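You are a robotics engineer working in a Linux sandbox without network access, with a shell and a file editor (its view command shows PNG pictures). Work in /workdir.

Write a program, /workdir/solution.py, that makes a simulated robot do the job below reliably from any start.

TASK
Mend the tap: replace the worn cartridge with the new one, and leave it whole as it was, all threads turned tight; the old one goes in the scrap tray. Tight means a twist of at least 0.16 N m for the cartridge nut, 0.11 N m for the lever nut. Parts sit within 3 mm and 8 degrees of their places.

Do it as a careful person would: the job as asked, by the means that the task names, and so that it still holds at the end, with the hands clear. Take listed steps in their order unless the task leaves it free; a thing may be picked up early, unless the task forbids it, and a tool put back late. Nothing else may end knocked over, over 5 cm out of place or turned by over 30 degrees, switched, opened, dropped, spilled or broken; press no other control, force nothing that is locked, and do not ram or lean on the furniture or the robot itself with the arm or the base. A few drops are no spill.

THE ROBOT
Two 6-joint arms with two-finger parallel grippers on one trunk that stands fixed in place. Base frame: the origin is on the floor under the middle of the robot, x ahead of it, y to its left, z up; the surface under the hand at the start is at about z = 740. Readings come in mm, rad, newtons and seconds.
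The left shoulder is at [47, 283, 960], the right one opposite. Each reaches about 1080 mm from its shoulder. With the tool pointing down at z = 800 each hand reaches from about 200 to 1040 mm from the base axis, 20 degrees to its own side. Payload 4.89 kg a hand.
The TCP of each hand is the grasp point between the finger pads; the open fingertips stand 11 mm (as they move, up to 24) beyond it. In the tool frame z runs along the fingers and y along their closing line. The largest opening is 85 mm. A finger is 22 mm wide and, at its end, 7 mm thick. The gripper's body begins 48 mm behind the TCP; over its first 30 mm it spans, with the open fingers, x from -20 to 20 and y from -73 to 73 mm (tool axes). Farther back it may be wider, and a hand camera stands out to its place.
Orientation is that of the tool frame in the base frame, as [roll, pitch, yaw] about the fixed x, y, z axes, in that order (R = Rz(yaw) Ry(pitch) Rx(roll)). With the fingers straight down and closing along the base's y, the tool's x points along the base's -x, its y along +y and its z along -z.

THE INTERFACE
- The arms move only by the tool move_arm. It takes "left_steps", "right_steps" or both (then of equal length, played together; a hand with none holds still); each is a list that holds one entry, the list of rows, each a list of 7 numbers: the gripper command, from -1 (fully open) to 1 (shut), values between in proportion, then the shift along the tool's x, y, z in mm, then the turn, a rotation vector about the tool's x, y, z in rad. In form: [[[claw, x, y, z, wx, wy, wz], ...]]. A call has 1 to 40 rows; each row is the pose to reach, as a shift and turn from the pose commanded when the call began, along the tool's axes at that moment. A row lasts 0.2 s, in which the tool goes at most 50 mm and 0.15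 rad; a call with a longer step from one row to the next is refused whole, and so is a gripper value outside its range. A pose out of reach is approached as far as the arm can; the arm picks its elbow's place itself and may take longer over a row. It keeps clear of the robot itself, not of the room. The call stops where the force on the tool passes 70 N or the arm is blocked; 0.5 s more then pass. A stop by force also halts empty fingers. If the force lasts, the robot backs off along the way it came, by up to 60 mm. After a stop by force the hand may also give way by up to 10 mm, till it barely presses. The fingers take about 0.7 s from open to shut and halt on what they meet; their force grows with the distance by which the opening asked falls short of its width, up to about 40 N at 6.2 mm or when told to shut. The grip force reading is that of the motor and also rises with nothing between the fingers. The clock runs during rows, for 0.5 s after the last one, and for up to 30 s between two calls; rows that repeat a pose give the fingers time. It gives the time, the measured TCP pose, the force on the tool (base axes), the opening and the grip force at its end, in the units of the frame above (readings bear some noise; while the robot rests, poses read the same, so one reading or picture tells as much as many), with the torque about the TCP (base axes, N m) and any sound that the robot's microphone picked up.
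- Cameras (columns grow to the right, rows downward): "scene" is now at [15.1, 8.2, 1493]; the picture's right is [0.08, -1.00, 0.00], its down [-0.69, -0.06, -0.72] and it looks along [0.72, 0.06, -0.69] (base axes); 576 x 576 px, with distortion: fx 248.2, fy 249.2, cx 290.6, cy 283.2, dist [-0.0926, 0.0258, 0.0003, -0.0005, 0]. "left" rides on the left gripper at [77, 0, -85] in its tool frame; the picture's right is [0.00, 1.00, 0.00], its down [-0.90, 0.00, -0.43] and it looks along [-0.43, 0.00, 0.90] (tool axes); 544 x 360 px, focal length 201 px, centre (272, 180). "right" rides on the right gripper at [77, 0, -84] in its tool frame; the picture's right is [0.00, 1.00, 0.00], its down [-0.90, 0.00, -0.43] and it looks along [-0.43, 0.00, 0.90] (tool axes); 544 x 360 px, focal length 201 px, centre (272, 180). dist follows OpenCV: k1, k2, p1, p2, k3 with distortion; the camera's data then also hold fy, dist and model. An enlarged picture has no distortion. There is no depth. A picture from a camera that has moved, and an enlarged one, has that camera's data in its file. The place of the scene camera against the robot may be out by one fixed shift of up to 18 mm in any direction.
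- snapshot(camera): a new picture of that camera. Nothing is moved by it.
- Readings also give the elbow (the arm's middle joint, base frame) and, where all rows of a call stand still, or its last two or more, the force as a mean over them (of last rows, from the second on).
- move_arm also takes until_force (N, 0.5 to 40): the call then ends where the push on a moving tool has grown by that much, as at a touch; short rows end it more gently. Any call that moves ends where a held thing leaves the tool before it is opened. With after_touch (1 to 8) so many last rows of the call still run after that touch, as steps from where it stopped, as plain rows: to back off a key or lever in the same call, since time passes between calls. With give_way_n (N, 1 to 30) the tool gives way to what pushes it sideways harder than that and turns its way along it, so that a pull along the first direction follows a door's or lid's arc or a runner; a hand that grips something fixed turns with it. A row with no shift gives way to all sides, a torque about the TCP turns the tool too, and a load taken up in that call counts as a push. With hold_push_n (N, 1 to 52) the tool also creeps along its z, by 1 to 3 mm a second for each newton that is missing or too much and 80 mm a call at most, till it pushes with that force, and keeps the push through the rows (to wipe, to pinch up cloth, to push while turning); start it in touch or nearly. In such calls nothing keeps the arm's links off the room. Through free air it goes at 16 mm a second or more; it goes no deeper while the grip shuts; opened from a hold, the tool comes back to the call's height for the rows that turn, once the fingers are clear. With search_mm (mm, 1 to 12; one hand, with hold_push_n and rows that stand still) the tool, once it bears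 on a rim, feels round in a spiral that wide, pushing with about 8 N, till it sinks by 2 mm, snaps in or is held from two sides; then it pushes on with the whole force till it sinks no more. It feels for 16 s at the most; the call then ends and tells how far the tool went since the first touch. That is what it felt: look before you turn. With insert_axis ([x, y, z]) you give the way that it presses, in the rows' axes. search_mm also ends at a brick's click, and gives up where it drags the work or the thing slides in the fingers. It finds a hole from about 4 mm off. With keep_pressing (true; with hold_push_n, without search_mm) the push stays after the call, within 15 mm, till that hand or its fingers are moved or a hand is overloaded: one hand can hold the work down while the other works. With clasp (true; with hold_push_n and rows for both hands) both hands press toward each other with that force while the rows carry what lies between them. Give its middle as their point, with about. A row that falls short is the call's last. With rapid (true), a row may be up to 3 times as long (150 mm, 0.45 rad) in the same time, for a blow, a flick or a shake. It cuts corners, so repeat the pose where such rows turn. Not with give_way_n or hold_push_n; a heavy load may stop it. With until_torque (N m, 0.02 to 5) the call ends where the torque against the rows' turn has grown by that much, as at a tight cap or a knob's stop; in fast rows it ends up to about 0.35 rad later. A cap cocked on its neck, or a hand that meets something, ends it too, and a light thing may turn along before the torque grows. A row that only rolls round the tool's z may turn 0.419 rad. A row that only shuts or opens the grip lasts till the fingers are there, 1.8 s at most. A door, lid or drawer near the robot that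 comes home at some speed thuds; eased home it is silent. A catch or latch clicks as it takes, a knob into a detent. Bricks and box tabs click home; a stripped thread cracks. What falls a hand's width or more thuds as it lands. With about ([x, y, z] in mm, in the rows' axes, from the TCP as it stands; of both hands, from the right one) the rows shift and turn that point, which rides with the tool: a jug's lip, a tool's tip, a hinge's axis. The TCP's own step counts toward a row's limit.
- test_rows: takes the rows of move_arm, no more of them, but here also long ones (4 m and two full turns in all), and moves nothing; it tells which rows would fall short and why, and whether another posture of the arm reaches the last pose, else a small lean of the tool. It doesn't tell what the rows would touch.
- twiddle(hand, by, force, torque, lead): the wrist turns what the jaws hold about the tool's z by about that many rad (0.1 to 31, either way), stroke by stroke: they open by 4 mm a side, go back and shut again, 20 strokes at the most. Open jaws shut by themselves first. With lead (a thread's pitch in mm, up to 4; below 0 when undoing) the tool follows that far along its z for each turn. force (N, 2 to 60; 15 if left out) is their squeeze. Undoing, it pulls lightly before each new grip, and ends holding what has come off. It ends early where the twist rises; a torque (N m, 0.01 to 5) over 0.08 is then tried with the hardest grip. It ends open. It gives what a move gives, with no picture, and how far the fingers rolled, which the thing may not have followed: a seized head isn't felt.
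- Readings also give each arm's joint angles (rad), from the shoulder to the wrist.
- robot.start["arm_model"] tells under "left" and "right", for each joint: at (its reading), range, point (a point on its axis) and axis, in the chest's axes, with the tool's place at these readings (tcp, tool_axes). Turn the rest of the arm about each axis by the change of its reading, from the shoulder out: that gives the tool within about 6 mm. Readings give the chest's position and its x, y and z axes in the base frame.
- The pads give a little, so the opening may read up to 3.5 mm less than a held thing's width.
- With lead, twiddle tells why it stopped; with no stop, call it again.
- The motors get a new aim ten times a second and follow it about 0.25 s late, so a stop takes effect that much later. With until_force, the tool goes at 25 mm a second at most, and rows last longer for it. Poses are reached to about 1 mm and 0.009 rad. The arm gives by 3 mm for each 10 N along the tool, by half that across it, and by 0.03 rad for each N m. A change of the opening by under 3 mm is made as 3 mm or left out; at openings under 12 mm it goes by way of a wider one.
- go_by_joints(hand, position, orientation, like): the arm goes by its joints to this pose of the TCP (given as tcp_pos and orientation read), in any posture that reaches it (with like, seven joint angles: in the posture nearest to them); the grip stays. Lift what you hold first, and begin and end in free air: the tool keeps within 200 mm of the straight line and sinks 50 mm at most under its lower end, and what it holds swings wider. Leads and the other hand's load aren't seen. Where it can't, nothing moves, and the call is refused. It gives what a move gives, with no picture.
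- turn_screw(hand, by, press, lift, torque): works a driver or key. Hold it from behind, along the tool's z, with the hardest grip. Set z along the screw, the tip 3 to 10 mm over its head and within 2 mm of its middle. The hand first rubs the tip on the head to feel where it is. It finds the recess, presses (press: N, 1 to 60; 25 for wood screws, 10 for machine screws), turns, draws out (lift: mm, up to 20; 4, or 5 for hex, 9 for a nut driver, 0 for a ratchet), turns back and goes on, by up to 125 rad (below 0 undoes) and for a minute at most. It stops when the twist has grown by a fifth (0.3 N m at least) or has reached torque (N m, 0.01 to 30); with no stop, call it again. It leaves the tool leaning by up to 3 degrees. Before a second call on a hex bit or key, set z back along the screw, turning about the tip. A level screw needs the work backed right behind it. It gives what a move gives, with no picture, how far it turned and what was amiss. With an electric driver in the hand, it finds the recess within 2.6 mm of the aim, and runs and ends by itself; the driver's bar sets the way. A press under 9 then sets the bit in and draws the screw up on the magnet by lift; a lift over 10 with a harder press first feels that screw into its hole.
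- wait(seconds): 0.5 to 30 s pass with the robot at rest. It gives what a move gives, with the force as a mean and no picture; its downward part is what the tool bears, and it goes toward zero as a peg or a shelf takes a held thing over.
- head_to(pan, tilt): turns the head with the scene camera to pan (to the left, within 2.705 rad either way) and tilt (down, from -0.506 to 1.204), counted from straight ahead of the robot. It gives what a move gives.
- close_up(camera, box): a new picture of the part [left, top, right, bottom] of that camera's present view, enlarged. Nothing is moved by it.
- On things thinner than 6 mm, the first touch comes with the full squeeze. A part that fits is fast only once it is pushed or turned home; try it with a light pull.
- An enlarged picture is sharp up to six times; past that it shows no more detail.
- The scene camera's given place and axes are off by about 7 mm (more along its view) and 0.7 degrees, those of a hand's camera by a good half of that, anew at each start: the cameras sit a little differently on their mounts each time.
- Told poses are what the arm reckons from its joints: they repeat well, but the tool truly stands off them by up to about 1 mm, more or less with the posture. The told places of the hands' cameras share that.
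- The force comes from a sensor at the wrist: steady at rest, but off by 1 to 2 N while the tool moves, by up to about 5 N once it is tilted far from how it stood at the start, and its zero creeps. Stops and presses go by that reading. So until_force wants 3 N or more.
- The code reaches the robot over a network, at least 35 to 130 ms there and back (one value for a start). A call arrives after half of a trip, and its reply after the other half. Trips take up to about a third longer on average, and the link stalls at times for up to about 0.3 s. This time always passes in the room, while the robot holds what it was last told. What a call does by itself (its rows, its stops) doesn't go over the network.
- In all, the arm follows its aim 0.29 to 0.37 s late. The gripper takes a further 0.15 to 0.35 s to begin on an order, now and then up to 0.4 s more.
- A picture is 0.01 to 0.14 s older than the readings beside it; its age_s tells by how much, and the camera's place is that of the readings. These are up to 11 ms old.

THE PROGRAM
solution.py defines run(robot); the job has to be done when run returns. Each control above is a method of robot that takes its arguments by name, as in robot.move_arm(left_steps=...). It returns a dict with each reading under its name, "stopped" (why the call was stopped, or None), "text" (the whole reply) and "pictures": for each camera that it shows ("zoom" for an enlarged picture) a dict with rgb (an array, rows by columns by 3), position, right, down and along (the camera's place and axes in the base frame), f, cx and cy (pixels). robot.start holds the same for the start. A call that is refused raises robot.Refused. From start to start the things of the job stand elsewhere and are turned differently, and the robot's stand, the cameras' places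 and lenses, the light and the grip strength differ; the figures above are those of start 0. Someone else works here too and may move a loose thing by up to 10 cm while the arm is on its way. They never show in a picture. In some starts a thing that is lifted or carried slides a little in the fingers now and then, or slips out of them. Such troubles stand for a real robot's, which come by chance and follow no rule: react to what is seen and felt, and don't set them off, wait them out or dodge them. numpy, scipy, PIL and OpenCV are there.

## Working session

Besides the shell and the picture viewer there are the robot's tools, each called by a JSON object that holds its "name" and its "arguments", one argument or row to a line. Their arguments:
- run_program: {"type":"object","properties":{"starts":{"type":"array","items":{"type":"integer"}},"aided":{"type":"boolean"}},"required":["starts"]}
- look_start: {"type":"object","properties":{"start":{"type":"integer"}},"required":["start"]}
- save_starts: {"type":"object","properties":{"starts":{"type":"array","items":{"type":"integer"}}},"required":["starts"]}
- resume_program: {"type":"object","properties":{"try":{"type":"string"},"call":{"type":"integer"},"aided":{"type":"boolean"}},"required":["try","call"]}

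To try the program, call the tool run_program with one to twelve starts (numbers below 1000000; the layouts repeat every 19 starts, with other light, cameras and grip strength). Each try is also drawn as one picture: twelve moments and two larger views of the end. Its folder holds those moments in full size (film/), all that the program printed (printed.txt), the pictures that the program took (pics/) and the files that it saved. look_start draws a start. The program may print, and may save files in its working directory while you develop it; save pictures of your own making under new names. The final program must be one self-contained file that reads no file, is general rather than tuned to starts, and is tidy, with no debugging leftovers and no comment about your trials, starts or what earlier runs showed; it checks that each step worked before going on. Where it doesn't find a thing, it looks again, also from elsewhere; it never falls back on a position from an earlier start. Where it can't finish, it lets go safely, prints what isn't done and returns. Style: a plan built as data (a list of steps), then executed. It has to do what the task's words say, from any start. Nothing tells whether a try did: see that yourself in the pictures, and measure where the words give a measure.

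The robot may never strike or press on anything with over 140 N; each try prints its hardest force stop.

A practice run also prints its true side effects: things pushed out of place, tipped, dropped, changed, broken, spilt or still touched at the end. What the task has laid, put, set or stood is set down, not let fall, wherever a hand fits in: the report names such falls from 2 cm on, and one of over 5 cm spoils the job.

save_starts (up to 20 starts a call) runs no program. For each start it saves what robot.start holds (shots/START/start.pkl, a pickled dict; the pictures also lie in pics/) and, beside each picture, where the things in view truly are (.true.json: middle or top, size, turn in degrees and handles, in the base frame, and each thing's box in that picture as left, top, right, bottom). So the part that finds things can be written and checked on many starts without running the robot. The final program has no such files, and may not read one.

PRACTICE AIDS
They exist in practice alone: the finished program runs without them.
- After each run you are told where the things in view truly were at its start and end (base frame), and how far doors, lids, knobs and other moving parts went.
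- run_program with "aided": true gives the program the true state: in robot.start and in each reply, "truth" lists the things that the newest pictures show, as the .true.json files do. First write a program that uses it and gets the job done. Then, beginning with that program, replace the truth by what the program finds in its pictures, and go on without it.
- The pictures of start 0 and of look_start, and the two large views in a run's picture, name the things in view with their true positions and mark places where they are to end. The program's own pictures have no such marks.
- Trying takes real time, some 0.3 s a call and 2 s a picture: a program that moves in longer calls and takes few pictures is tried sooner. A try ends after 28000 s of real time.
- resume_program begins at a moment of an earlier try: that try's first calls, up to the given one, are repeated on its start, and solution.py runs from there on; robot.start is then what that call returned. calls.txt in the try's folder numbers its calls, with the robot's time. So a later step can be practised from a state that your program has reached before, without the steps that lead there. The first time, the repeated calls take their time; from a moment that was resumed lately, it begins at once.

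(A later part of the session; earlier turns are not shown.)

```bash
cd /workdir; ls; wc -l src/*.py; cat dev/build.sh; cat src/1_head.py src/2_parts.py
```

```text
dev
log.txt
pics
runs
shots
solution.py
src
src_021
start0
   84 src/1_head.py
   86 src/2_parts.py
  288 src/3_vision.py
  176 src/4_hand.py
   90 src/5_bench.py
  533 src/6_job.py
 1257 total
#!/bin/sh
cd /workdir; cat src/[1-9]*.py > /tmp/clean.py
if [ "$1" = final ]; then cp /tmp/clean.py solution.py; else cat /tmp/clean.py dev/tail.py > solution.py; fi
python3 -m pyflakes /tmp/clean.py 2>/dev/null; python3 -c "import solution" && wc -l /tmp/clean.py; rm -rf __pycache__
"""Change the cartridge of a mixer tap.

One hand does the work.  It finds the tap, calibrates its own camera on it, strips
it, swaps the cartridge and builds it up again.  Lengths are in mm, angles in rad.
"""
from dataclasses import dataclass

import cv2
import numpy as np
from scipy.optimize import least_squares
from scipy.spatial.transform import Rotation

UP = np.array([0.0, 0.0, 1.0])
QUARTER = np.pi / 2
FINGERS_DOWN = np.diag([-1.0, 1.0, -1.0])


class Trouble(Exception):
    """A step did not work out; it may be tried again."""


# ---------------------------------------------------------------- geometry

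def turn(vector):
    return Rotation.from_rotvec(vector).as_matrix()


def turn_vector(matrix):
    return Rotation.from_matrix(matrix).as_rotvec()


def wrap(angle, period=2 * np.pi):
    return (angle + period / 2) % period - period / 2


def heading(angle):
    return np.array([np.cos(angle), np.sin(angle), 0.0])


def ring(radius, z, count=16, centre=(0, 0)):
    a = np.arange(count) * 2 * np.pi / count
    return np.c_[centre[0] + radius * np.cos(a), centre[1] + radius * np.sin(a), np.full(count, z)]


def segment(start, end, count=8):
    return np.linspace(start, end, count).astype(float)


@dataclass
class Pose:
    pos: np.ndarray
    rot: np.ndarray

    def __call__(self, points):
        return np.asarray(points) @ self.rot.T + self.pos

    def __matmul__(self, other):
        return Pose(self(other.pos), self.rot @ other.rot)

    def inverse(self):
        return Pose(-self.pos @ self.rot, self.rot.T)

    @property
    def yaw(self):
        return np.arctan2(-self.rot[0, 1], self.rot[1, 1])

    @property
    def quarters(self):
        """By how many quarter turns its z axis is tipped from the vertical."""
        return round(np.arccos(np.clip(self.rot[2, 2], -1, 1)) / QUARTER)

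    def raised(self, rise):
        return Pose(self.pos + rise * UP, self.rot)


def upright(pos, yaw=0.0):
    return Pose(np.array(pos, float), turn(yaw * UP))


def stance(pos, yaw=0.0, pitch=0.0):
    """A pose of the tool, fingers down.  At yaw 0 its camera is on the robot's side; pitch lowers that side."""
    return Pose(np.array(pos, float), turn(yaw * UP) @ turn([0, -pitch, 0]) @ FINGERS_DOWN)


# ---------------------------------------------------------------- the parts

@dataclass(eq=False)
class Part:
    """A part in its own frame: origin in the middle of its foot, z along its axis."""
    name: str
    radius: float
    height: float
    seat: float             # height of its foot over the table when it is fitted
    width: float            # across the place where it is gripped
    tips: float             # height of the fingertips over its foot when it is gripped
    waist: float            # height over its foot at which it is gripped when it has fallen over
    patches: list           # (colour, points): what it looks like from above
    rims: list              # (radius, z, least, most cosine towards the eye): round edges
    walls: list = ()        # (radius, from z, to z): cylinders seen in outline
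    edges: list = ()        # polylines that turn with the part
    period: float = 0.0     # turn after which it looks the same; 0 if it is round
    entry: float = 0.0      # how far above its seat a light push leaves it
    push: float = 0.0       # force with which it is pressed home
    lead: float = 0.0       # pitch of its thread
    twist: float = 0.0      # torque to which it is tightened

    @property
    def middle(self):
        return np.array([-30 if self is LEVER else 0, 0, self.height / 2])

    @property
    def span(self):
        """Half the size of a picture that shows it whole."""
        return 80 if self is LEVER else max(self.radius, self.height / 2) + 14

    @property
    def columns(self):
        """Cylinders along its z that enclose it: (points on their axes, radius)."""
        return [(segment([0, 0, 0], self.height * UP, 5), self.radius)] + ([(HANDLE, 11)] if self is LEVER else [])

    def resting(self, place, yaw=0.0, quarters=0):
        """Its pose with its middle over a place, tipped by some quarter turns."""
        rot = turn([0, quarters * QUARTER, 0])
        height = self.radius if quarters % 2 else self.height / 2
        return upright(place, yaw) @ Pose(height * UP - rot @ UP * self.height / 2, rot)


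DOTS = np.array([[-34.0, 4.0, 21.2], [-34.0, -4.0, 21.2]])     # the lever's red and blue dot
HANDLE = segment([-30, 0, 21], [-88, 0, 21], 5)
STEM = [[4, 4], [-4, 4], [-4, -4], [4, -4]]


def cartridge(name, body):
    return Part(
        name, 12.5, 76, 102, 8, 47, 18,
        patches=[(body, ring(11, 30)), ("brass", segment([0, 0, 50], [0, 0, 70])), ("other", ring(7, 44)),
                 ("ground", ring(30, 0))],
        rims=[(12.4, 29.7, -0.2, 1), (9, 44.2, -0.4, 1), (9, 30, 0.3, 1), (12.5, 6.5, 0.4, 1)],
        walls=[(12.5, 5, 29)], period=np.pi / 2, entry=26, push=40)


LEVER_NUT = Part(
    "lever nut", 12, 15, 169, 23.7, 2, 8,
    patches=[("dark", np.r_[ring(4, 15, 8), ring(9, 15)]), ("table", np.r_[ring(22, 0), ring(27, 0)])],
    rims=[(11.3, 15, -1, -0.1), (2.4, 15, -1, 1), (11.5, 3, 0.4, 1)], walls=[(11.7, 4, 14)],
    entry=3.5, lead=0.8, twist=0.26)
LEVER = Part(
    "lever", 23.5, 22, 147, 46.7, 4, 11, patches=[],
    rims=[(21.4, 22, -1, 1), (2.5, 22, -1, 1)],
    edges=[ring(3, z, 24, (x, y)) for x, y, z in DOTS]
    + [segment([-28, y, 20.5], [-90, y, 20.5], 24) for y in (-8.6, 8.6)],
    period=2 * np.pi, push=10)
DOME = Part(
    "dome cover", 24.5, 28, 116, 48.9, 7, 12,
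    patches=[("dark", ring(5, 28)), ("other", np.r_[ring(13, 28), ring(17, 28)]), ("light", ring(14, 28)),
             ("ground", ring(36, 0))],
    rims=[(10.1, 28, -1, 1)], entry=3, push=47)
CARTRIDGE_NUT = Part(
    "cartridge nut", 21, 16, 121, 41.3, 2, 8,
    patches=[("brass", np.r_[ring(12, 16), ring(18, 16)]), ("plain", ring(5, 16)), ("ground", ring(32, 0))],
    rims=[(20.2, 16, -1, 1), (9.5, 16, -1, 1)], entry=5, lead=1.5, twist=0.38)
WORN = cartridge("worn cartridge", "grey")
NEW = cartridge("new cartridge", "blue")

BOARD_SIZE, BOARD_HEIGHT = (140, 180), 16
TRAY_SIZE, TRAY_FLOOR, TRAY_HEIGHT = (94, 124), 4, 28
DOME_SHOULDER = 24      # the opening at which the fingertips stand on the dome, round its hole
BODY_HEIGHT, SPOUT_HEIGHT, SPOUT_LENGTH = 131, 95, 135
```

```bash
cd /workdir; cat src/3_vision.py
```

```text
# ---------------------------------------------------------------- vision

TABLE_RGB = np.array([140.0, 160.0, 130.0])     # pictures are balanced so that the table has this colour


def ramp(value, low, high):
    return np.clip((value - low) / (high - low), 0, 1)


class View:
    """A colour-balanced picture from the hand's camera."""

    def __init__(self, picture, gain, bias, mount, error):
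        axes = np.array([picture["right"], picture["down"], picture["along"]], float).T
        self.told = Pose(picture["position"] - bias, Rotation.from_matrix(axes).as_matrix())
        self.tool = self.told @ mount.inverse()
        self.f = picture["f"]
        self.centre = np.array([picture["cx"], picture["cy"]]) - 0.5
        self.rgb = cv2.GaussianBlur((picture["rgb"] * gain).astype(np.float32), (0, 0), 0.7)
        self.maps = None
        self.correct(error)

    def correct(self, error):
        """Apply the camera's mounting error: a shift and a turn in its own axes."""
        self.camera = self.told @ Pose(error[:3], turn(error[3:]))

    def project(self, points):
        d = (np.asarray(points, float) - self.camera.pos) @ self.camera.rot
        return d[..., :2] / np.maximum(d[..., 2:], 1.0) * self.f + self.centre

    def ground(self, pixel, z):
        ray = self.camera.rot @ np.r_[(pixel - self.centre) / self.f, 1]
        return self.camera.pos + ray * (z - self.camera.pos[2]) / ray[2]

    def scale(self, point):
        """Pixels per mm at a point."""
        return self.f / ((point - self.camera.pos) @ self.camera.rot[:, 2])

    def colour(self, name):
        """How well each pixel fits a named colour, from 0 to 1."""
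        if self.maps is None:
            r, g, b = self.rgb.transpose(2, 0, 1)
            total = r + g + b + 10
            level, green, warm, rosy = total / TABLE_RGB.sum(), (g - (r + b) / 2) / total, (r - b) / total, (r - g) / total
            table = ramp(green, 0.025, 0.042) * ramp(abs(warm - 0.023), 0.075, 0.05) * ramp(level, 0.25, 0.35)
            red, blue = ramp(rosy, 0.15, 0.25), ramp(-warm, 0.12, 0.24)
            brass = ramp(warm, 0.23, 0.3) * (1 - red)
            wood = ramp(warm, 0.1, 0.14) * ramp(warm, 0.3, 0.25) * ramp(rosy, 0.13, 0.1) * ramp(rosy, 0, 0.02)
            self.maps = dict(
                table=table, other=1 - table, red=red, blue=blue, brass=brass, wood=wood, plain=1 - brass,
                grey=(1 - table) * (1 - np.maximum(red, blue)),
                ground=np.maximum(table, np.maximum(wood, red)), light=ramp(level, 0.4, 0.6),
                dark=ramp(level, 0.65, 0.5) * (1 - np.maximum(red, blue)) * (1 - brass))
        return self.maps[name]

    def sample(self, image, pixels):
        """Values at an array of pixels with two leading axes; 0 outside the picture."""
        return cv2.remap(image, np.ascontiguousarray(pixels, np.float32), None, cv2.INTER_LINEAR)

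    def plan(self, name, grid, offset=(0, 0, 0)):
        """A colour as seen at the points of a level grid."""
        return self.sample(self.colour(name), self.project(grid + offset))


def level_grid(centre, half, step):
    ticks = step * np.arange(-(half // step), half // step + 1)
    x, y = np.meshgrid(ticks, ticks)
    return np.dstack([x, y, np.zeros_like(x)]) + centre


def disc(radius):
    return cv2.getStructuringElement(cv2.MORPH_ELLIPSE, (2 * int(radius) + 1,) * 2)


def peaks(score, grid, least, apart):
    """Indices of the three highest separate peaks of a score on a grid."""
    score, found = score.copy(), []
    while score.max() > least and len(found) < 3:
        found.append(np.unravel_index(score.argmax(), score.shape))
        score[np.linalg.norm(grid - grid[found[-1]], axis=2) < apart] = 0
    return found


def find_oblongs(view, colour, grid, size):
    """Poses of the oblongs of a colour and size on a level grid, the best match first."""
    seen = view.plan(colour, grid)
    patch = level_grid(np.zeros(3), size[1], grid[0, 1, 0] - grid[0, 0, 0])
    yaws, scores = np.radians(np.arange(-90, 90, 6)), []
    for yaw in yaws:
        beyond = (np.abs(patch @ turn(yaw * UP))[..., :2] - np.array(size) / 2).max(2)
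        inside, around = beyond < 0, (beyond >= 0) & (beyond < 20)
        scores.append(cv2.filter2D(seen, -1, inside / inside.sum() - around / around.sum()))
    scores = np.array(scores)
    return [upright(grid[v, u], yaws[scores[:, v, u].argmax()]) for v, u in peaks(scores.max(0), grid, 0.4, size[1])]


def round_spots(mask, area):
    """Middles of the compact blobs of about an area."""
    _, _, stats, middles = cv2.connectedComponentsWithStats(mask.astype(np.uint8))
    return [middle for (_, _, w, h, n), middle in zip(stats[1:], middles[1:])
            if 0.3 * area < n < 2.2 * area and n > 0.55 * w * h]


def find_dots(view, foot):
    """The pixels of the lever's two dots and the lever's pose, if its foot is at a height."""
    z = foot + DOTS[0, 2]
    area = np.pi * (3 * view.f / (view.camera.pos[2] - z)) ** 2
    r, g, b = view.rgb.transpose(2, 0, 1)
    best, least = None, 2.0
    for red in round_spots(r - np.maximum(g, b) > 58, area):
        for blue in round_spots(b - np.maximum(g, r) > 32, area):
            left, right = view.ground(red, z), view.ground(blue, z)
            miss = abs(np.linalg.norm(left - right) - np.linalg.norm(DOTS[0] - DOTS[1]))
            if miss < least:
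                yaw = np.arctan2(right[0] - left[0], left[1] - right[1])
                pos = (left + right) / 2 - turn(yaw * UP) @ DOTS.mean(0)
                best, least = (red, blue, upright(pos, yaw)), miss
    return best


def find_hole(view, near):
    """The pixel of the dark hole in the lever nut's top, which lies close to a point."""
    scale = view.scale(near)
    half = int(6 * scale)
    u, v = view.project(near).astype(int) - half
    grey = view.rgb[max(v, 0):v + 2 * half, max(u, 0):u + 2 * half].mean(2)
    if grey.shape != (2 * half, 2 * half):
        return None
    spots = round_spots(grey < (np.median(grey) + np.percentile(grey, 3)) / 2, np.pi * (2.4 * scale) ** 2)
    return min(spots, key=lambda spot: np.linalg.norm(spot - half)) + [u, v] if spots else None


def calibrate(views, top):
    """The camera's mounting error and the lever's pose, from views all round the whole tap.

    top is the height of the lever nut's top, as felt with the fingers."""
    foot = top - LEVER_NUT.height - LEVER.height
    marks = np.r_[DOTS, [[0, 0, top - foot]]]
    sightings, guesses = [], []
    for view in views:
        dots = find_dots(view, foot)
        hole = find_hole(view, dots[2](marks[2])) if dots else None
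        if hole is not None:
            sightings.append((view, np.array([dots[0], dots[1], hole])))
            guesses.append(dots[2])
    if len(sightings) < len(views) - 2:
        raise Trouble("the marks on the lever were not seen from enough sides")

    def misses(x):
        lever = upright([x[6], x[7], foot], x[8])
        rows = [x[3:6] * 5]
        for view, pixels in sightings:
            view.correct(x[:6])
            rows.append((view.project(lever(marks)) - pixels).ravel() / view.scale(lever.pos))
        return np.concatenate(rows)

    start = np.r_[np.zeros(6), guesses[0].pos[:2], guesses[0].yaw]
    fit = least_squares(misses, start, loss="soft_l1", f_scale=0.2, x_scale=[1, 1, 1, .01, .01, .01, 1, 1, .03])
    if np.median(np.abs(fit.fun)) > 0.25:
        raise Trouble("the views of the tap do not agree")
    return fit.x[:6], upright([fit.x[6], fit.x[7], foot], fit.x[8])


def spot(part, view, centre, half):
    """Rough poses of a part that stands within a square, the best match first."""
    if part is LEVER:
        dots = find_dots(view, centre[2])
        return [dots[2]] if dots else []
    step = max(1.0, half / 110)
    grid = level_grid(centre, half, step)
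    score = 1.0
    for colour, points in part.patches:
        score = score * np.mean([view.plan(colour, grid, point) for point in points], axis=0)
    return [upright(grid[peak]) for peak in peaks(score ** (1 / len(part.patches)), grid, 0.5, 30)]


def outline(part, eye):
    """Points on the edges that a part shows to an eye (in its own frame), and their directions."""
    toward, distance = np.arctan2(eye[1], eye[0]), np.hypot(eye[0], eye[1])
    points, tangents = [], []

    def add(line):
        points.append(line)
        tangents.append(np.gradient(line, axis=0))

    for radius, z, least, most in part.rims:
        circle = ring(radius, z, int(24 + 3 * radius))
        facing = circle @ heading(toward) / radius
        seen = circle[(facing >= least - 1e-6) & (facing <= most + 1e-6)]
        points.append(seen)
        tangents.append(np.cross(UP, seen))
    for radius, low, high in part.walls:
        if distance > 1.5 * radius:
            for side in (-1, 1):
                rim = radius * heading(toward + side * np.arccos(radius / distance))
                add(segment(rim + low * UP, rim + high * UP, 12))
    for line in part.edges:
        add(line)
    if part.period == np.pi / 2:
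        corners = np.c_[STEM, np.zeros(4)]
        front = [(a + b) @ (eye - a) > 0 for a, b in zip(corners, np.roll(corners, -1, 0))]
        for k in range(4):
            a, b = corners[k], corners[(k + 1) % 4]
            add(segment(0.85 * a + 0.15 * b, 0.15 * a + 0.85 * b, 12) + (44.5 if front[k] else 62) * UP)
            if front[k] != front[k - 1]:
                add(segment(0.96 * a + 46 * UP, 0.96 * a + 61 * UP, 10))
    points, tangents = np.concatenate(points), np.concatenate(tangents)
    return points, tangents / np.linalg.norm(tangents, axis=1, keepdims=True)


def edge_profiles(part, view, pose, reach):
    """Edge strength across a part's outline, up to a number of mm to either side."""
    points, tangents = outline(part, pose.inverse()(view.camera.pos))
    pixels = view.project(pose(points))
    along = view.project(pose(points + 0.1 * tangents)) - pixels
    normals = along[:, ::-1] * [1, -1] / np.linalg.norm(along, axis=1, keepdims=True)
    scale = view.scale(pose.pos)
    gap = max(2, int(round(0.5 * scale)))
    count = int(np.ceil(2 * reach * scale))
    ticks = 0.5 * np.arange(-count - gap, count + gap + 1)
    probes = pixels[:, None] + ticks[:, None] * normals[:, None]
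    values = np.sqrt(view.sample(view.rgb, probes) + 10)
    strength = np.linalg.norm(values[:, 2 * gap:] - values[:, :-2 * gap], axis=2)
    inside = ((probes > 0) & (probes < np.array(view.rgb.shape[1::-1]) - 1)).all(axis=(1, 2))
    return points, pixels, normals, ticks[gap:-gap] / scale, strength * inside[:, None]


def edge_score(part, view, pose):
    """How much of a part's outline lies on edges, from 0 to 1."""
    return np.tanh(edge_profiles(part, view, pose, 0.15)[4].mean(1) / 1.5).mean()


def fit_outline(part, view, pose_at, slack, reaches=(2.5, 1.6, 1.0, 0.6, 0.4)):
    """Move a part's outline on to the edges in a view.

    pose_at turns a vector of offsets into a pose; slack tells how large each is likely to be.
    Returns the offsets and the share of the outline that found an edge."""
    x = np.zeros(len(slack))
    for reach in reaches:
        points, pixels, normals, ticks, strength = edge_profiles(part, view, pose_at(x), reach)
        crests = np.zeros_like(strength)
        crests[:, 1:-1] = strength[:, 1:-1] * (strength[:, 1:-1] >= np.maximum(strength[:, :-2], strength[:, 2:]))
        best = (np.sqrt(crests) * np.exp(-(ticks / reach) ** 2)).argmax(1)
        weights = ramp(crests[np.arange(len(best)), best], 0.3, 1.0)

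        def misses(offsets):
            pose = pose_at(offsets)
            across = ((view.project(pose(points)) - pixels) * normals).sum(1) / view.scale(pose.pos)
            return np.r_[weights * (across - ticks[best]), 0.1 * offsets / slack]

        fit = least_squares(misses, x, loss="cauchy", f_scale=reach / 3, x_scale=slack)
        x = fit.x
    return x, np.mean((weights > 0.5) & (np.abs(fit.fun[:len(weights)]) < 0.3))


def fit_standing(part, view, guess):
    """The exact pose of a part that stands near a guess, and how well its outline fits."""
    def pose_at(x):
        return upright(guess.pos + [x[0], x[1], 0], guess.yaw + (x[2] if part.period else 0))

    slack = np.array([3, 3, 0.05])
    x, share = fit_outline(part, view, pose_at, slack)
    if part.period == np.pi / 2:
        guess = max((upright(pose_at(x).pos, yaw) for yaw in np.radians(np.arange(-45, 45, 1.5))),
                    key=lambda pose: edge_score(part, view, pose))
        x, share = fit_outline(part, view, pose_at, slack, (0.8, 0.5, 0.4))
    return pose_at(x), share


def fit_held(part, view, held):
    """Where a part sits between the pads now (in the tool's frame), and how well its outline fits."""
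    pivot = held((part.tips + 8) * UP)

    def slid(x):
        tilt = turn([0, x[2], 0])
        return Pose(pivot - tilt @ pivot + [x[0], x[3], x[1]], tilt) @ held

    x, share = fit_outline(part, view, lambda x: view.tool @ slid(x), np.array([0.7, 0.7, 0.015, 0.3]))
    return slid(x), share


def apparent_shift(part, view, first, second):
    """How far apart a part's outlines lie in a view at two poses, in mm."""
    points = outline(part, first.inverse()(view.camera.pos))[0]
    gaps = np.linalg.norm(view.project(first(points)) - view.project(second(points)), axis=1)
    return np.percentile(gaps, 90) / view.scale(first(part.middle))
```

```bash
cd /workdir; cat src/4_hand.py src/5_bench.py
```

```text
# ---------------------------------------------------------------- the hand

FULL_OPENING = 85.0
WRIST_SWING = 2.75      # how far the last joint is turned either way


def fingertip(width):
    """How far the fingertips stand beyond the TCP at an opening."""
    return np.interp(width, [0, 8, 16, 24, 40, 48, 60, 85], [23.8, 24.2, 24.1, 23.9, 22.5, 21.2, 18.8, 10.7])


class Hand:
    """One arm with its gripper and camera, driven by poses in the base frame."""

    def __init__(self, robot, side):
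        self.robot, self.side = robot, side
        self.read(robot.start)
        self.aim = self.pose                    # what the arm was last told; rows count from it
        self.opening = FULL_OPENING
        model = robot.start["arm_model"][side]
        joints, axes = np.array(model["point"]), np.array(model["axis"])
        self.base = joints[0] + robot.start["chest position"]
        self.wrist_sense = np.sign(axes[6, 2])
        self.offset = (joints[5] - joints[0]) @ axes[1]
        self.arm_length = sum(np.linalg.norm(np.cross(joints[b] - joints[a], axes[1])) for a, b in ((1, 3), (3, 4)))
        self.wrist_length = abs((joints[6] - joints[5]) @ axes[5])
        self.tool_length = abs(joints[5, 2] - model["tcp"][2])
        self.gain, self.bias, self.error = np.ones(3), np.zeros(3), np.zeros(6)
        self.lens = View(robot.start["pictures"][side], self.gain, self.bias, upright([0, 0, 0]), self.error)
        self.mount = self.pose.inverse() @ self.lens.told

    def read(self, reply):
        def value(name):
            return reply[f"{self.side}_{name}"]

        self.pose = Pose(np.array(value("tcp_pos"), float), Rotation.from_euler("xyz", value("orientation")).as_matrix())
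        self.force = np.array(value("force"), float)
        self.twist = value("torque")[2]
        self.width = value("grip_width")
        self.wrist = value("joint angles")[6]
        self.text = reply["text"]

    # -- the arm's shape

    def bearing(self, pos):
        """The direction in which the arm stretches to a place."""
        way = pos[:2] - self.base[:2]
        return np.arctan2(way[1], way[0]) - np.arcsin(self.offset / max(np.linalg.norm(way), 200))

    def angles(self, tool):
        """The yaw, as the wrist can take it, and the pitch of a pose."""
        bearing = self.bearing(tool.pos)
        yaw = bearing + wrap(tool.yaw - bearing)
        return yaw, np.arctan2(tool.rot[:, 2] @ heading(yaw), -tool.rot[2, 2])

    def wrist_joints(self, tool):
        """The middles of the wrist's joints, from the tool to the forearm."""
        outer = tool([0, 0, -self.tool_length])
        side = heading(self.bearing(outer) + np.pi / 2)
        link = np.cross(tool.rot[:, 2], side)
        inner = outer - self.wrist_length * link / np.linalg.norm(link)
        return np.array([outer, inner, inner - self.offset * side])

    def spare_reach(self, tool):
        """By how much the arm could stretch further at a pose."""
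        return self.arm_length - np.linalg.norm(self.wrist_joints(tool)[2] - self.base)

    def can_take(self, tool, spare=8):
        outer, inner, _ = self.wrist_joints(tool)
        swing = np.arccos(np.clip((inner - outer) @ tool.rot[:, 0] / self.wrist_length, -1, 1))
        return swing < WRIST_SWING + 0.05 and self.spare_reach(tool) > spare

    def drawn_in(self, tool):
        """A pose, brought nearer to the shoulder if the arm is too short for it."""
        return Pose(tool.pos - 1.5 * max(5 - self.spare_reach(tool), 0) * heading(self.bearing(tool.pos)), tool.rot)

    def balls(self, tool, opening):
        """Rows of x, y, z and radius: balls that enclose the hand and wrist."""
        y, z = opening / 2, fingertip(opening)
        balls = [(x, s * (y + 4), z - 5, 5) for x in (-6, 6) for s in (-1, 1)]
        balls += [(0, s * b, c, r) for s in (-1, 1) for b, c, r in ((y + 8, z - 26, 14), (y + 14, -30, 20), (52, -62, 23))]
        balls = np.array(balls + [(0, 0, -95, 44), (0, 0, -160, 44), (48, 0, -100, 25), (80, 0, -96, 27)], float)
        return np.r_[np.c_[tool(balls[:, :3]), balls[:, 3]], np.c_[self.wrist_joints(tool), [55, 55, 55]]]

    def line(self, start, end, step=30.0):
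        """The poses on a straight way, at most a row apart."""
        a, b = (np.r_[tool.pos, self.angles(tool)] for tool in (start, end))

        def poses(count):
            points = np.linspace(a, b, int(np.ceil(max(count, 1))) + 1)
            return [self.drawn_in(stance(point[:3], *point[3:])) for point in points]

        path = poses(max(np.linalg.norm((b - a)[:3]) / step, np.abs(b - a)[3:].sum() / 0.125))
        longest = np.linalg.norm(np.diff([tool.pos for tool in path], axis=0), axis=1).max()
        return (path if longest < 40 else poses(len(path) * longest / 35))[1:]

    # -- moving

    def play(self, rows, **options):
        """Run rows (shift and turn from the aim); tells whether the call was stopped."""
        steps = [[[1 - 2 * self.opening / FULL_OPENING, *map(float, row)] for row in rows]]
        reply = self.robot.move_arm(**{f"{self.side}_steps": steps}, **options)
        self.read(reply)
        self.aim = self.pose if reply["stopped"] else self.aim @ Pose(np.array(rows[-1][:3]), turn(rows[-1][3:]))
        return bool(reply["stopped"])

    def move(self, tool, step=30.0):
        """Go straight to a pose through free air."""
        path = self.line(self.aim, tool, step)
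        for first in range(0, len(path), 22):
            moves = [self.aim.inverse() @ pose for pose in path[first:first + 22]]
            if self.play([np.r_[move.pos, turn_vector(move.rot)] for move in moves + moves[-1:]]):
                raise Trouble("the hand was stopped on its way")
            if np.linalg.norm(self.aim.pos - self.pose.pos) > 6:
                self.open_to(self.opening)
            if np.linalg.norm(self.aim.pos - self.pose.pos) > 6:
                self.aim = self.pose
                raise Trouble("the arm fell short")
        lag = self.aim.inverse() @ self.pose
        self.aim = self.aim @ Pose(0.5 * lag.pos, turn(0.5 * turn_vector(lag.rot)))

    def shift(self, rise, step=2.0, **options):
        """Go straight up or down from the aim, also in touch; tells whether the hand was stopped."""
        count = int(np.clip(np.ceil(abs(rise) / step), 1, 39))
        rows = [np.r_[UP @ self.aim.rot * rise * (k + 1) / count, 0, 0, 0] for k in range(count)]
        return self.play(rows + rows[-1:], **options)

    def feel(self, z, force=4.0, step=2.0):
        """Go down to a height, unless the hand touches something first; tells whether it did."""
        while self.aim.pos[2] - z > 0.05:
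            if self.shift(-min(self.aim.pos[2] - z, 38 * step), step, until_force=force):
                return True
        return False

    def spin(self, angle, lead=0.0, step=0.38, **options):
        """Roll the wrist, anticlockwise from above, following a thread; tells whether it was stopped."""
        count = max(int(np.ceil(abs(angle) / step)), 1)
        row = np.array([0, 0, -lead / (2 * np.pi), 0, 0, -1]) * angle / count
        for first in range(0, count, 39):
            rows = [row * (k + 1) for k in range(min(39, count - first))]
            if self.play(rows + rows[-1:], **options):
                return True
        return False

    def room_to_spin(self, sense):
        return WRIST_SWING - sense * self.wrist_sense * self.wrist

    def open_to(self, opening):
        self.opening = min(opening, FULL_OPENING)
        self.play([np.zeros(6)] * 2)

    def look(self, point=None, half=None):
        """A picture; given a point, an enlarged one that shows some mm round it."""
        if point is None:
            picture = self.robot.snapshot(camera=self.side)["pictures"][self.side]
        else:
            self.lens.told = self.pose @ self.mount
            self.lens.correct(self.error)
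            size = np.array(self.lens.rgb.shape[1::-1])
            box = size / 2 * np.clip(2 * half * self.lens.scale(point) / size[1], 1 / 6, 0.9)
            middle = np.clip(self.lens.project(point), box, size - box)
            corners = [int(round(x)) for x in np.r_[middle - box, middle + box]]
            picture = self.robot.close_up(camera=self.side, box=corners)["pictures"]["zoom"]
        return View(picture, self.gain, self.bias, self.mount, self.error)

    def match_camera(self, views, poses):
        """Make the camera's told places agree with the tool's, from views at several yaws and their poses.

        They differ by one shift in the base frame and one in the tool's; returns the first."""
        gaps = np.concatenate([view.tool.pos - pose.pos for view, pose in zip(views, poses)])
        shifts = np.linalg.lstsq(np.vstack([np.c_[np.eye(3), pose.rot[:, :2]] for pose in poses]), gaps, rcond=None)[0]
        self.bias = self.bias + shifts[:3]
        self.mount = upright([*shifts[3:], 0]) @ self.mount
        return shifts[:3]


# ---------------------------------------------------------------- the bench

class Bench:
    """What is known of the table and the things on it."""
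    CELL, TALL = 10.0, 290.0        # whatever is large and unknown counts as this tall

    def __init__(self):
        self.level = 740.0
        self.tap = self.tray = None
        self.fitted = [WORN, CARTRIDGE_NUT, DOME, LEVER, LEVER_NUT]
        self.loose = {}
        self.grid = level_grid([700, 0, self.level], 800, self.CELL)
        self.bare = np.zeros(self.grid.shape[:2], bool)
        self.room = np.full(self.bare.shape, 1000.0)        # each cell's distance from the tall things
        self.inland = np.zeros(self.bare.shape)             # and from the table's edge

    def seat(self, part):
        return self.tap.raised(part.seat)

    @property
    def top(self):
        """The height of the tap, as far as it is built up."""
        return self.level + max([BODY_HEIGHT] + [part.seat + part.height for part in self.fitted])

    def floor(self, place):
        """The point on the board, in the tray or on the table, under a place."""
        for pose, size, height in ((self.tap, BOARD_SIZE, BOARD_HEIGHT), (self.tray, TRAY_SIZE, TRAY_FLOOR)):
            if pose is not None and (np.abs(pose.inverse()(place)[:2]) < np.array(size) / 2).all():
                return np.r_[place[:2], self.level + height]
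        return np.r_[place[:2], self.level]

    def leave(self, part, pose):
        """Note that a part has come to rest under a pose."""
        sense = np.sign(pose.rot[:, 2] @ heading(pose.yaw)) or 1
        self.loose[part] = part.resting(self.floor(pose(part.height / 2 * UP)), pose.yaw, sense * pose.quarters)

    def note(self, view):
        """Take in where a view shows bare table; large things other than tap and tray count as tall."""
        self.grid[..., 2] = self.level
        table = cv2.morphologyEx((view.plan("table", self.grid) > 0.5).astype(np.uint8), cv2.MORPH_OPEN, disc(1))
        labels = cv2.connectedComponents(table)[1]
        self.bare |= labels == 1 + np.bincount(labels.ravel(), minlength=2)[1:].argmax()
        hull = cv2.convexHull(cv2.findNonZero(self.bare.astype(np.uint8)))
        self.inland = self.distances(cv2.fillConvexPoly(np.zeros(self.bare.shape, np.uint8), hull, 1))
        unknown = ~self.bare & (self.inland > 0)
        for pose, size in ((self.tap, BOARD_SIZE), (self.tray, TRAY_SIZE)):
            if pose is not None:
                unknown &= (np.abs(pose.inverse()(self.grid))[..., :2] > np.array(size) / 2 + 20).any(2)
        tall = cv2.morphologyEx(unknown.astype(np.uint8), cv2.MORPH_OPEN, disc(4))
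        self.room = self.distances(1 - tall)

    def distances(self, mask):
        return cv2.distanceTransform(mask.astype(np.uint8), cv2.DIST_L2, 5) * self.CELL

    def columns(self, but=None):
        """Rows of x, y, top and radius: upright cylinders that enclose the known things."""
        shapes = [(pose(points) + radius * UP * (pose.quarters % 2), radius) for part, pose in self.loose.items()
                  if part is not but for points, radius in part.columns]
        if self.tap is not None:
            board = level_grid(BOARD_HEIGHT * UP, 80, 10).reshape(-1, 3)
            shapes += [(self.tap(board[np.abs(board[:, 0]) < BOARD_SIZE[0] / 2]), 12), (self.tap([BODY_HEIGHT * UP]), 26),
                       (self.tap(segment([0, 0, SPOUT_HEIGHT], [-SPOUT_LENGTH, 0, SPOUT_HEIGHT])), 17)]
            shapes += [(self.seat(part)(points), radius) for part in self.fitted for points, radius in part.columns]
        if self.tray is not None:
            corners = np.c_[np.sign(STEM) * TRAY_SIZE / 2, np.full(4, TRAY_HEIGHT)]
            shapes += [(self.tray(segment(a, b, 14)), 6) for a, b in zip(corners, np.roll(corners, 1, 0))]
        return np.concatenate([np.zeros((0, 4))] + [np.c_[points, np.full(len(points), r)] for points, r in shapes])

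    def clearance(self, balls, columns):
        """The least gap between some balls (rows of x, y, z and radius) and the things on the table."""
        beside = np.linalg.norm(balls[:, None, :2] - columns[:, :2], axis=2) - columns[:, 3]
        known = np.hypot(np.maximum(beside, 0), np.maximum(balls[:, None, 2] - columns[:, 2], 0)).min(1, initial=1000)
        u, v = np.clip(np.round((balls - self.grid[0, 0, [0, 1, 2, 2]])[:, :2] / self.CELL), 0, len(self.room) - 1).astype(int).T
        unknown = np.hypot(self.room[v, u], np.maximum(balls[:, 2] - self.level - self.TALL, 0))
        return (np.minimum(known, unknown) - balls[:, 3]).min()

    def free_places(self, part):
        """Places on the bare table with room round them, the handiest first."""
        free = (self.distances(self.bare) > 60) & (self.room > 130)
        places = self.grid[free]
        columns = self.columns(but=part)
        own = np.concatenate([points for points, _ in part.columns])[:, :2] @ self.tap.rot[:2, :2].T
        gaps = np.min([np.linalg.norm(places[:, None, :2] + point - columns[:, :2], axis=2) - columns[:, 3]
                       for point in own], axis=(0, 2))
        ways = places - self.tap.pos
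        cost = (np.linalg.norm(ways, axis=1) + np.maximum(ways[:, 0], 0) + 5 * np.maximum(95 - gaps, 0)
                + 2 * np.maximum(150 - self.inland[free], 0))
        return places[np.argsort(cost)]
```

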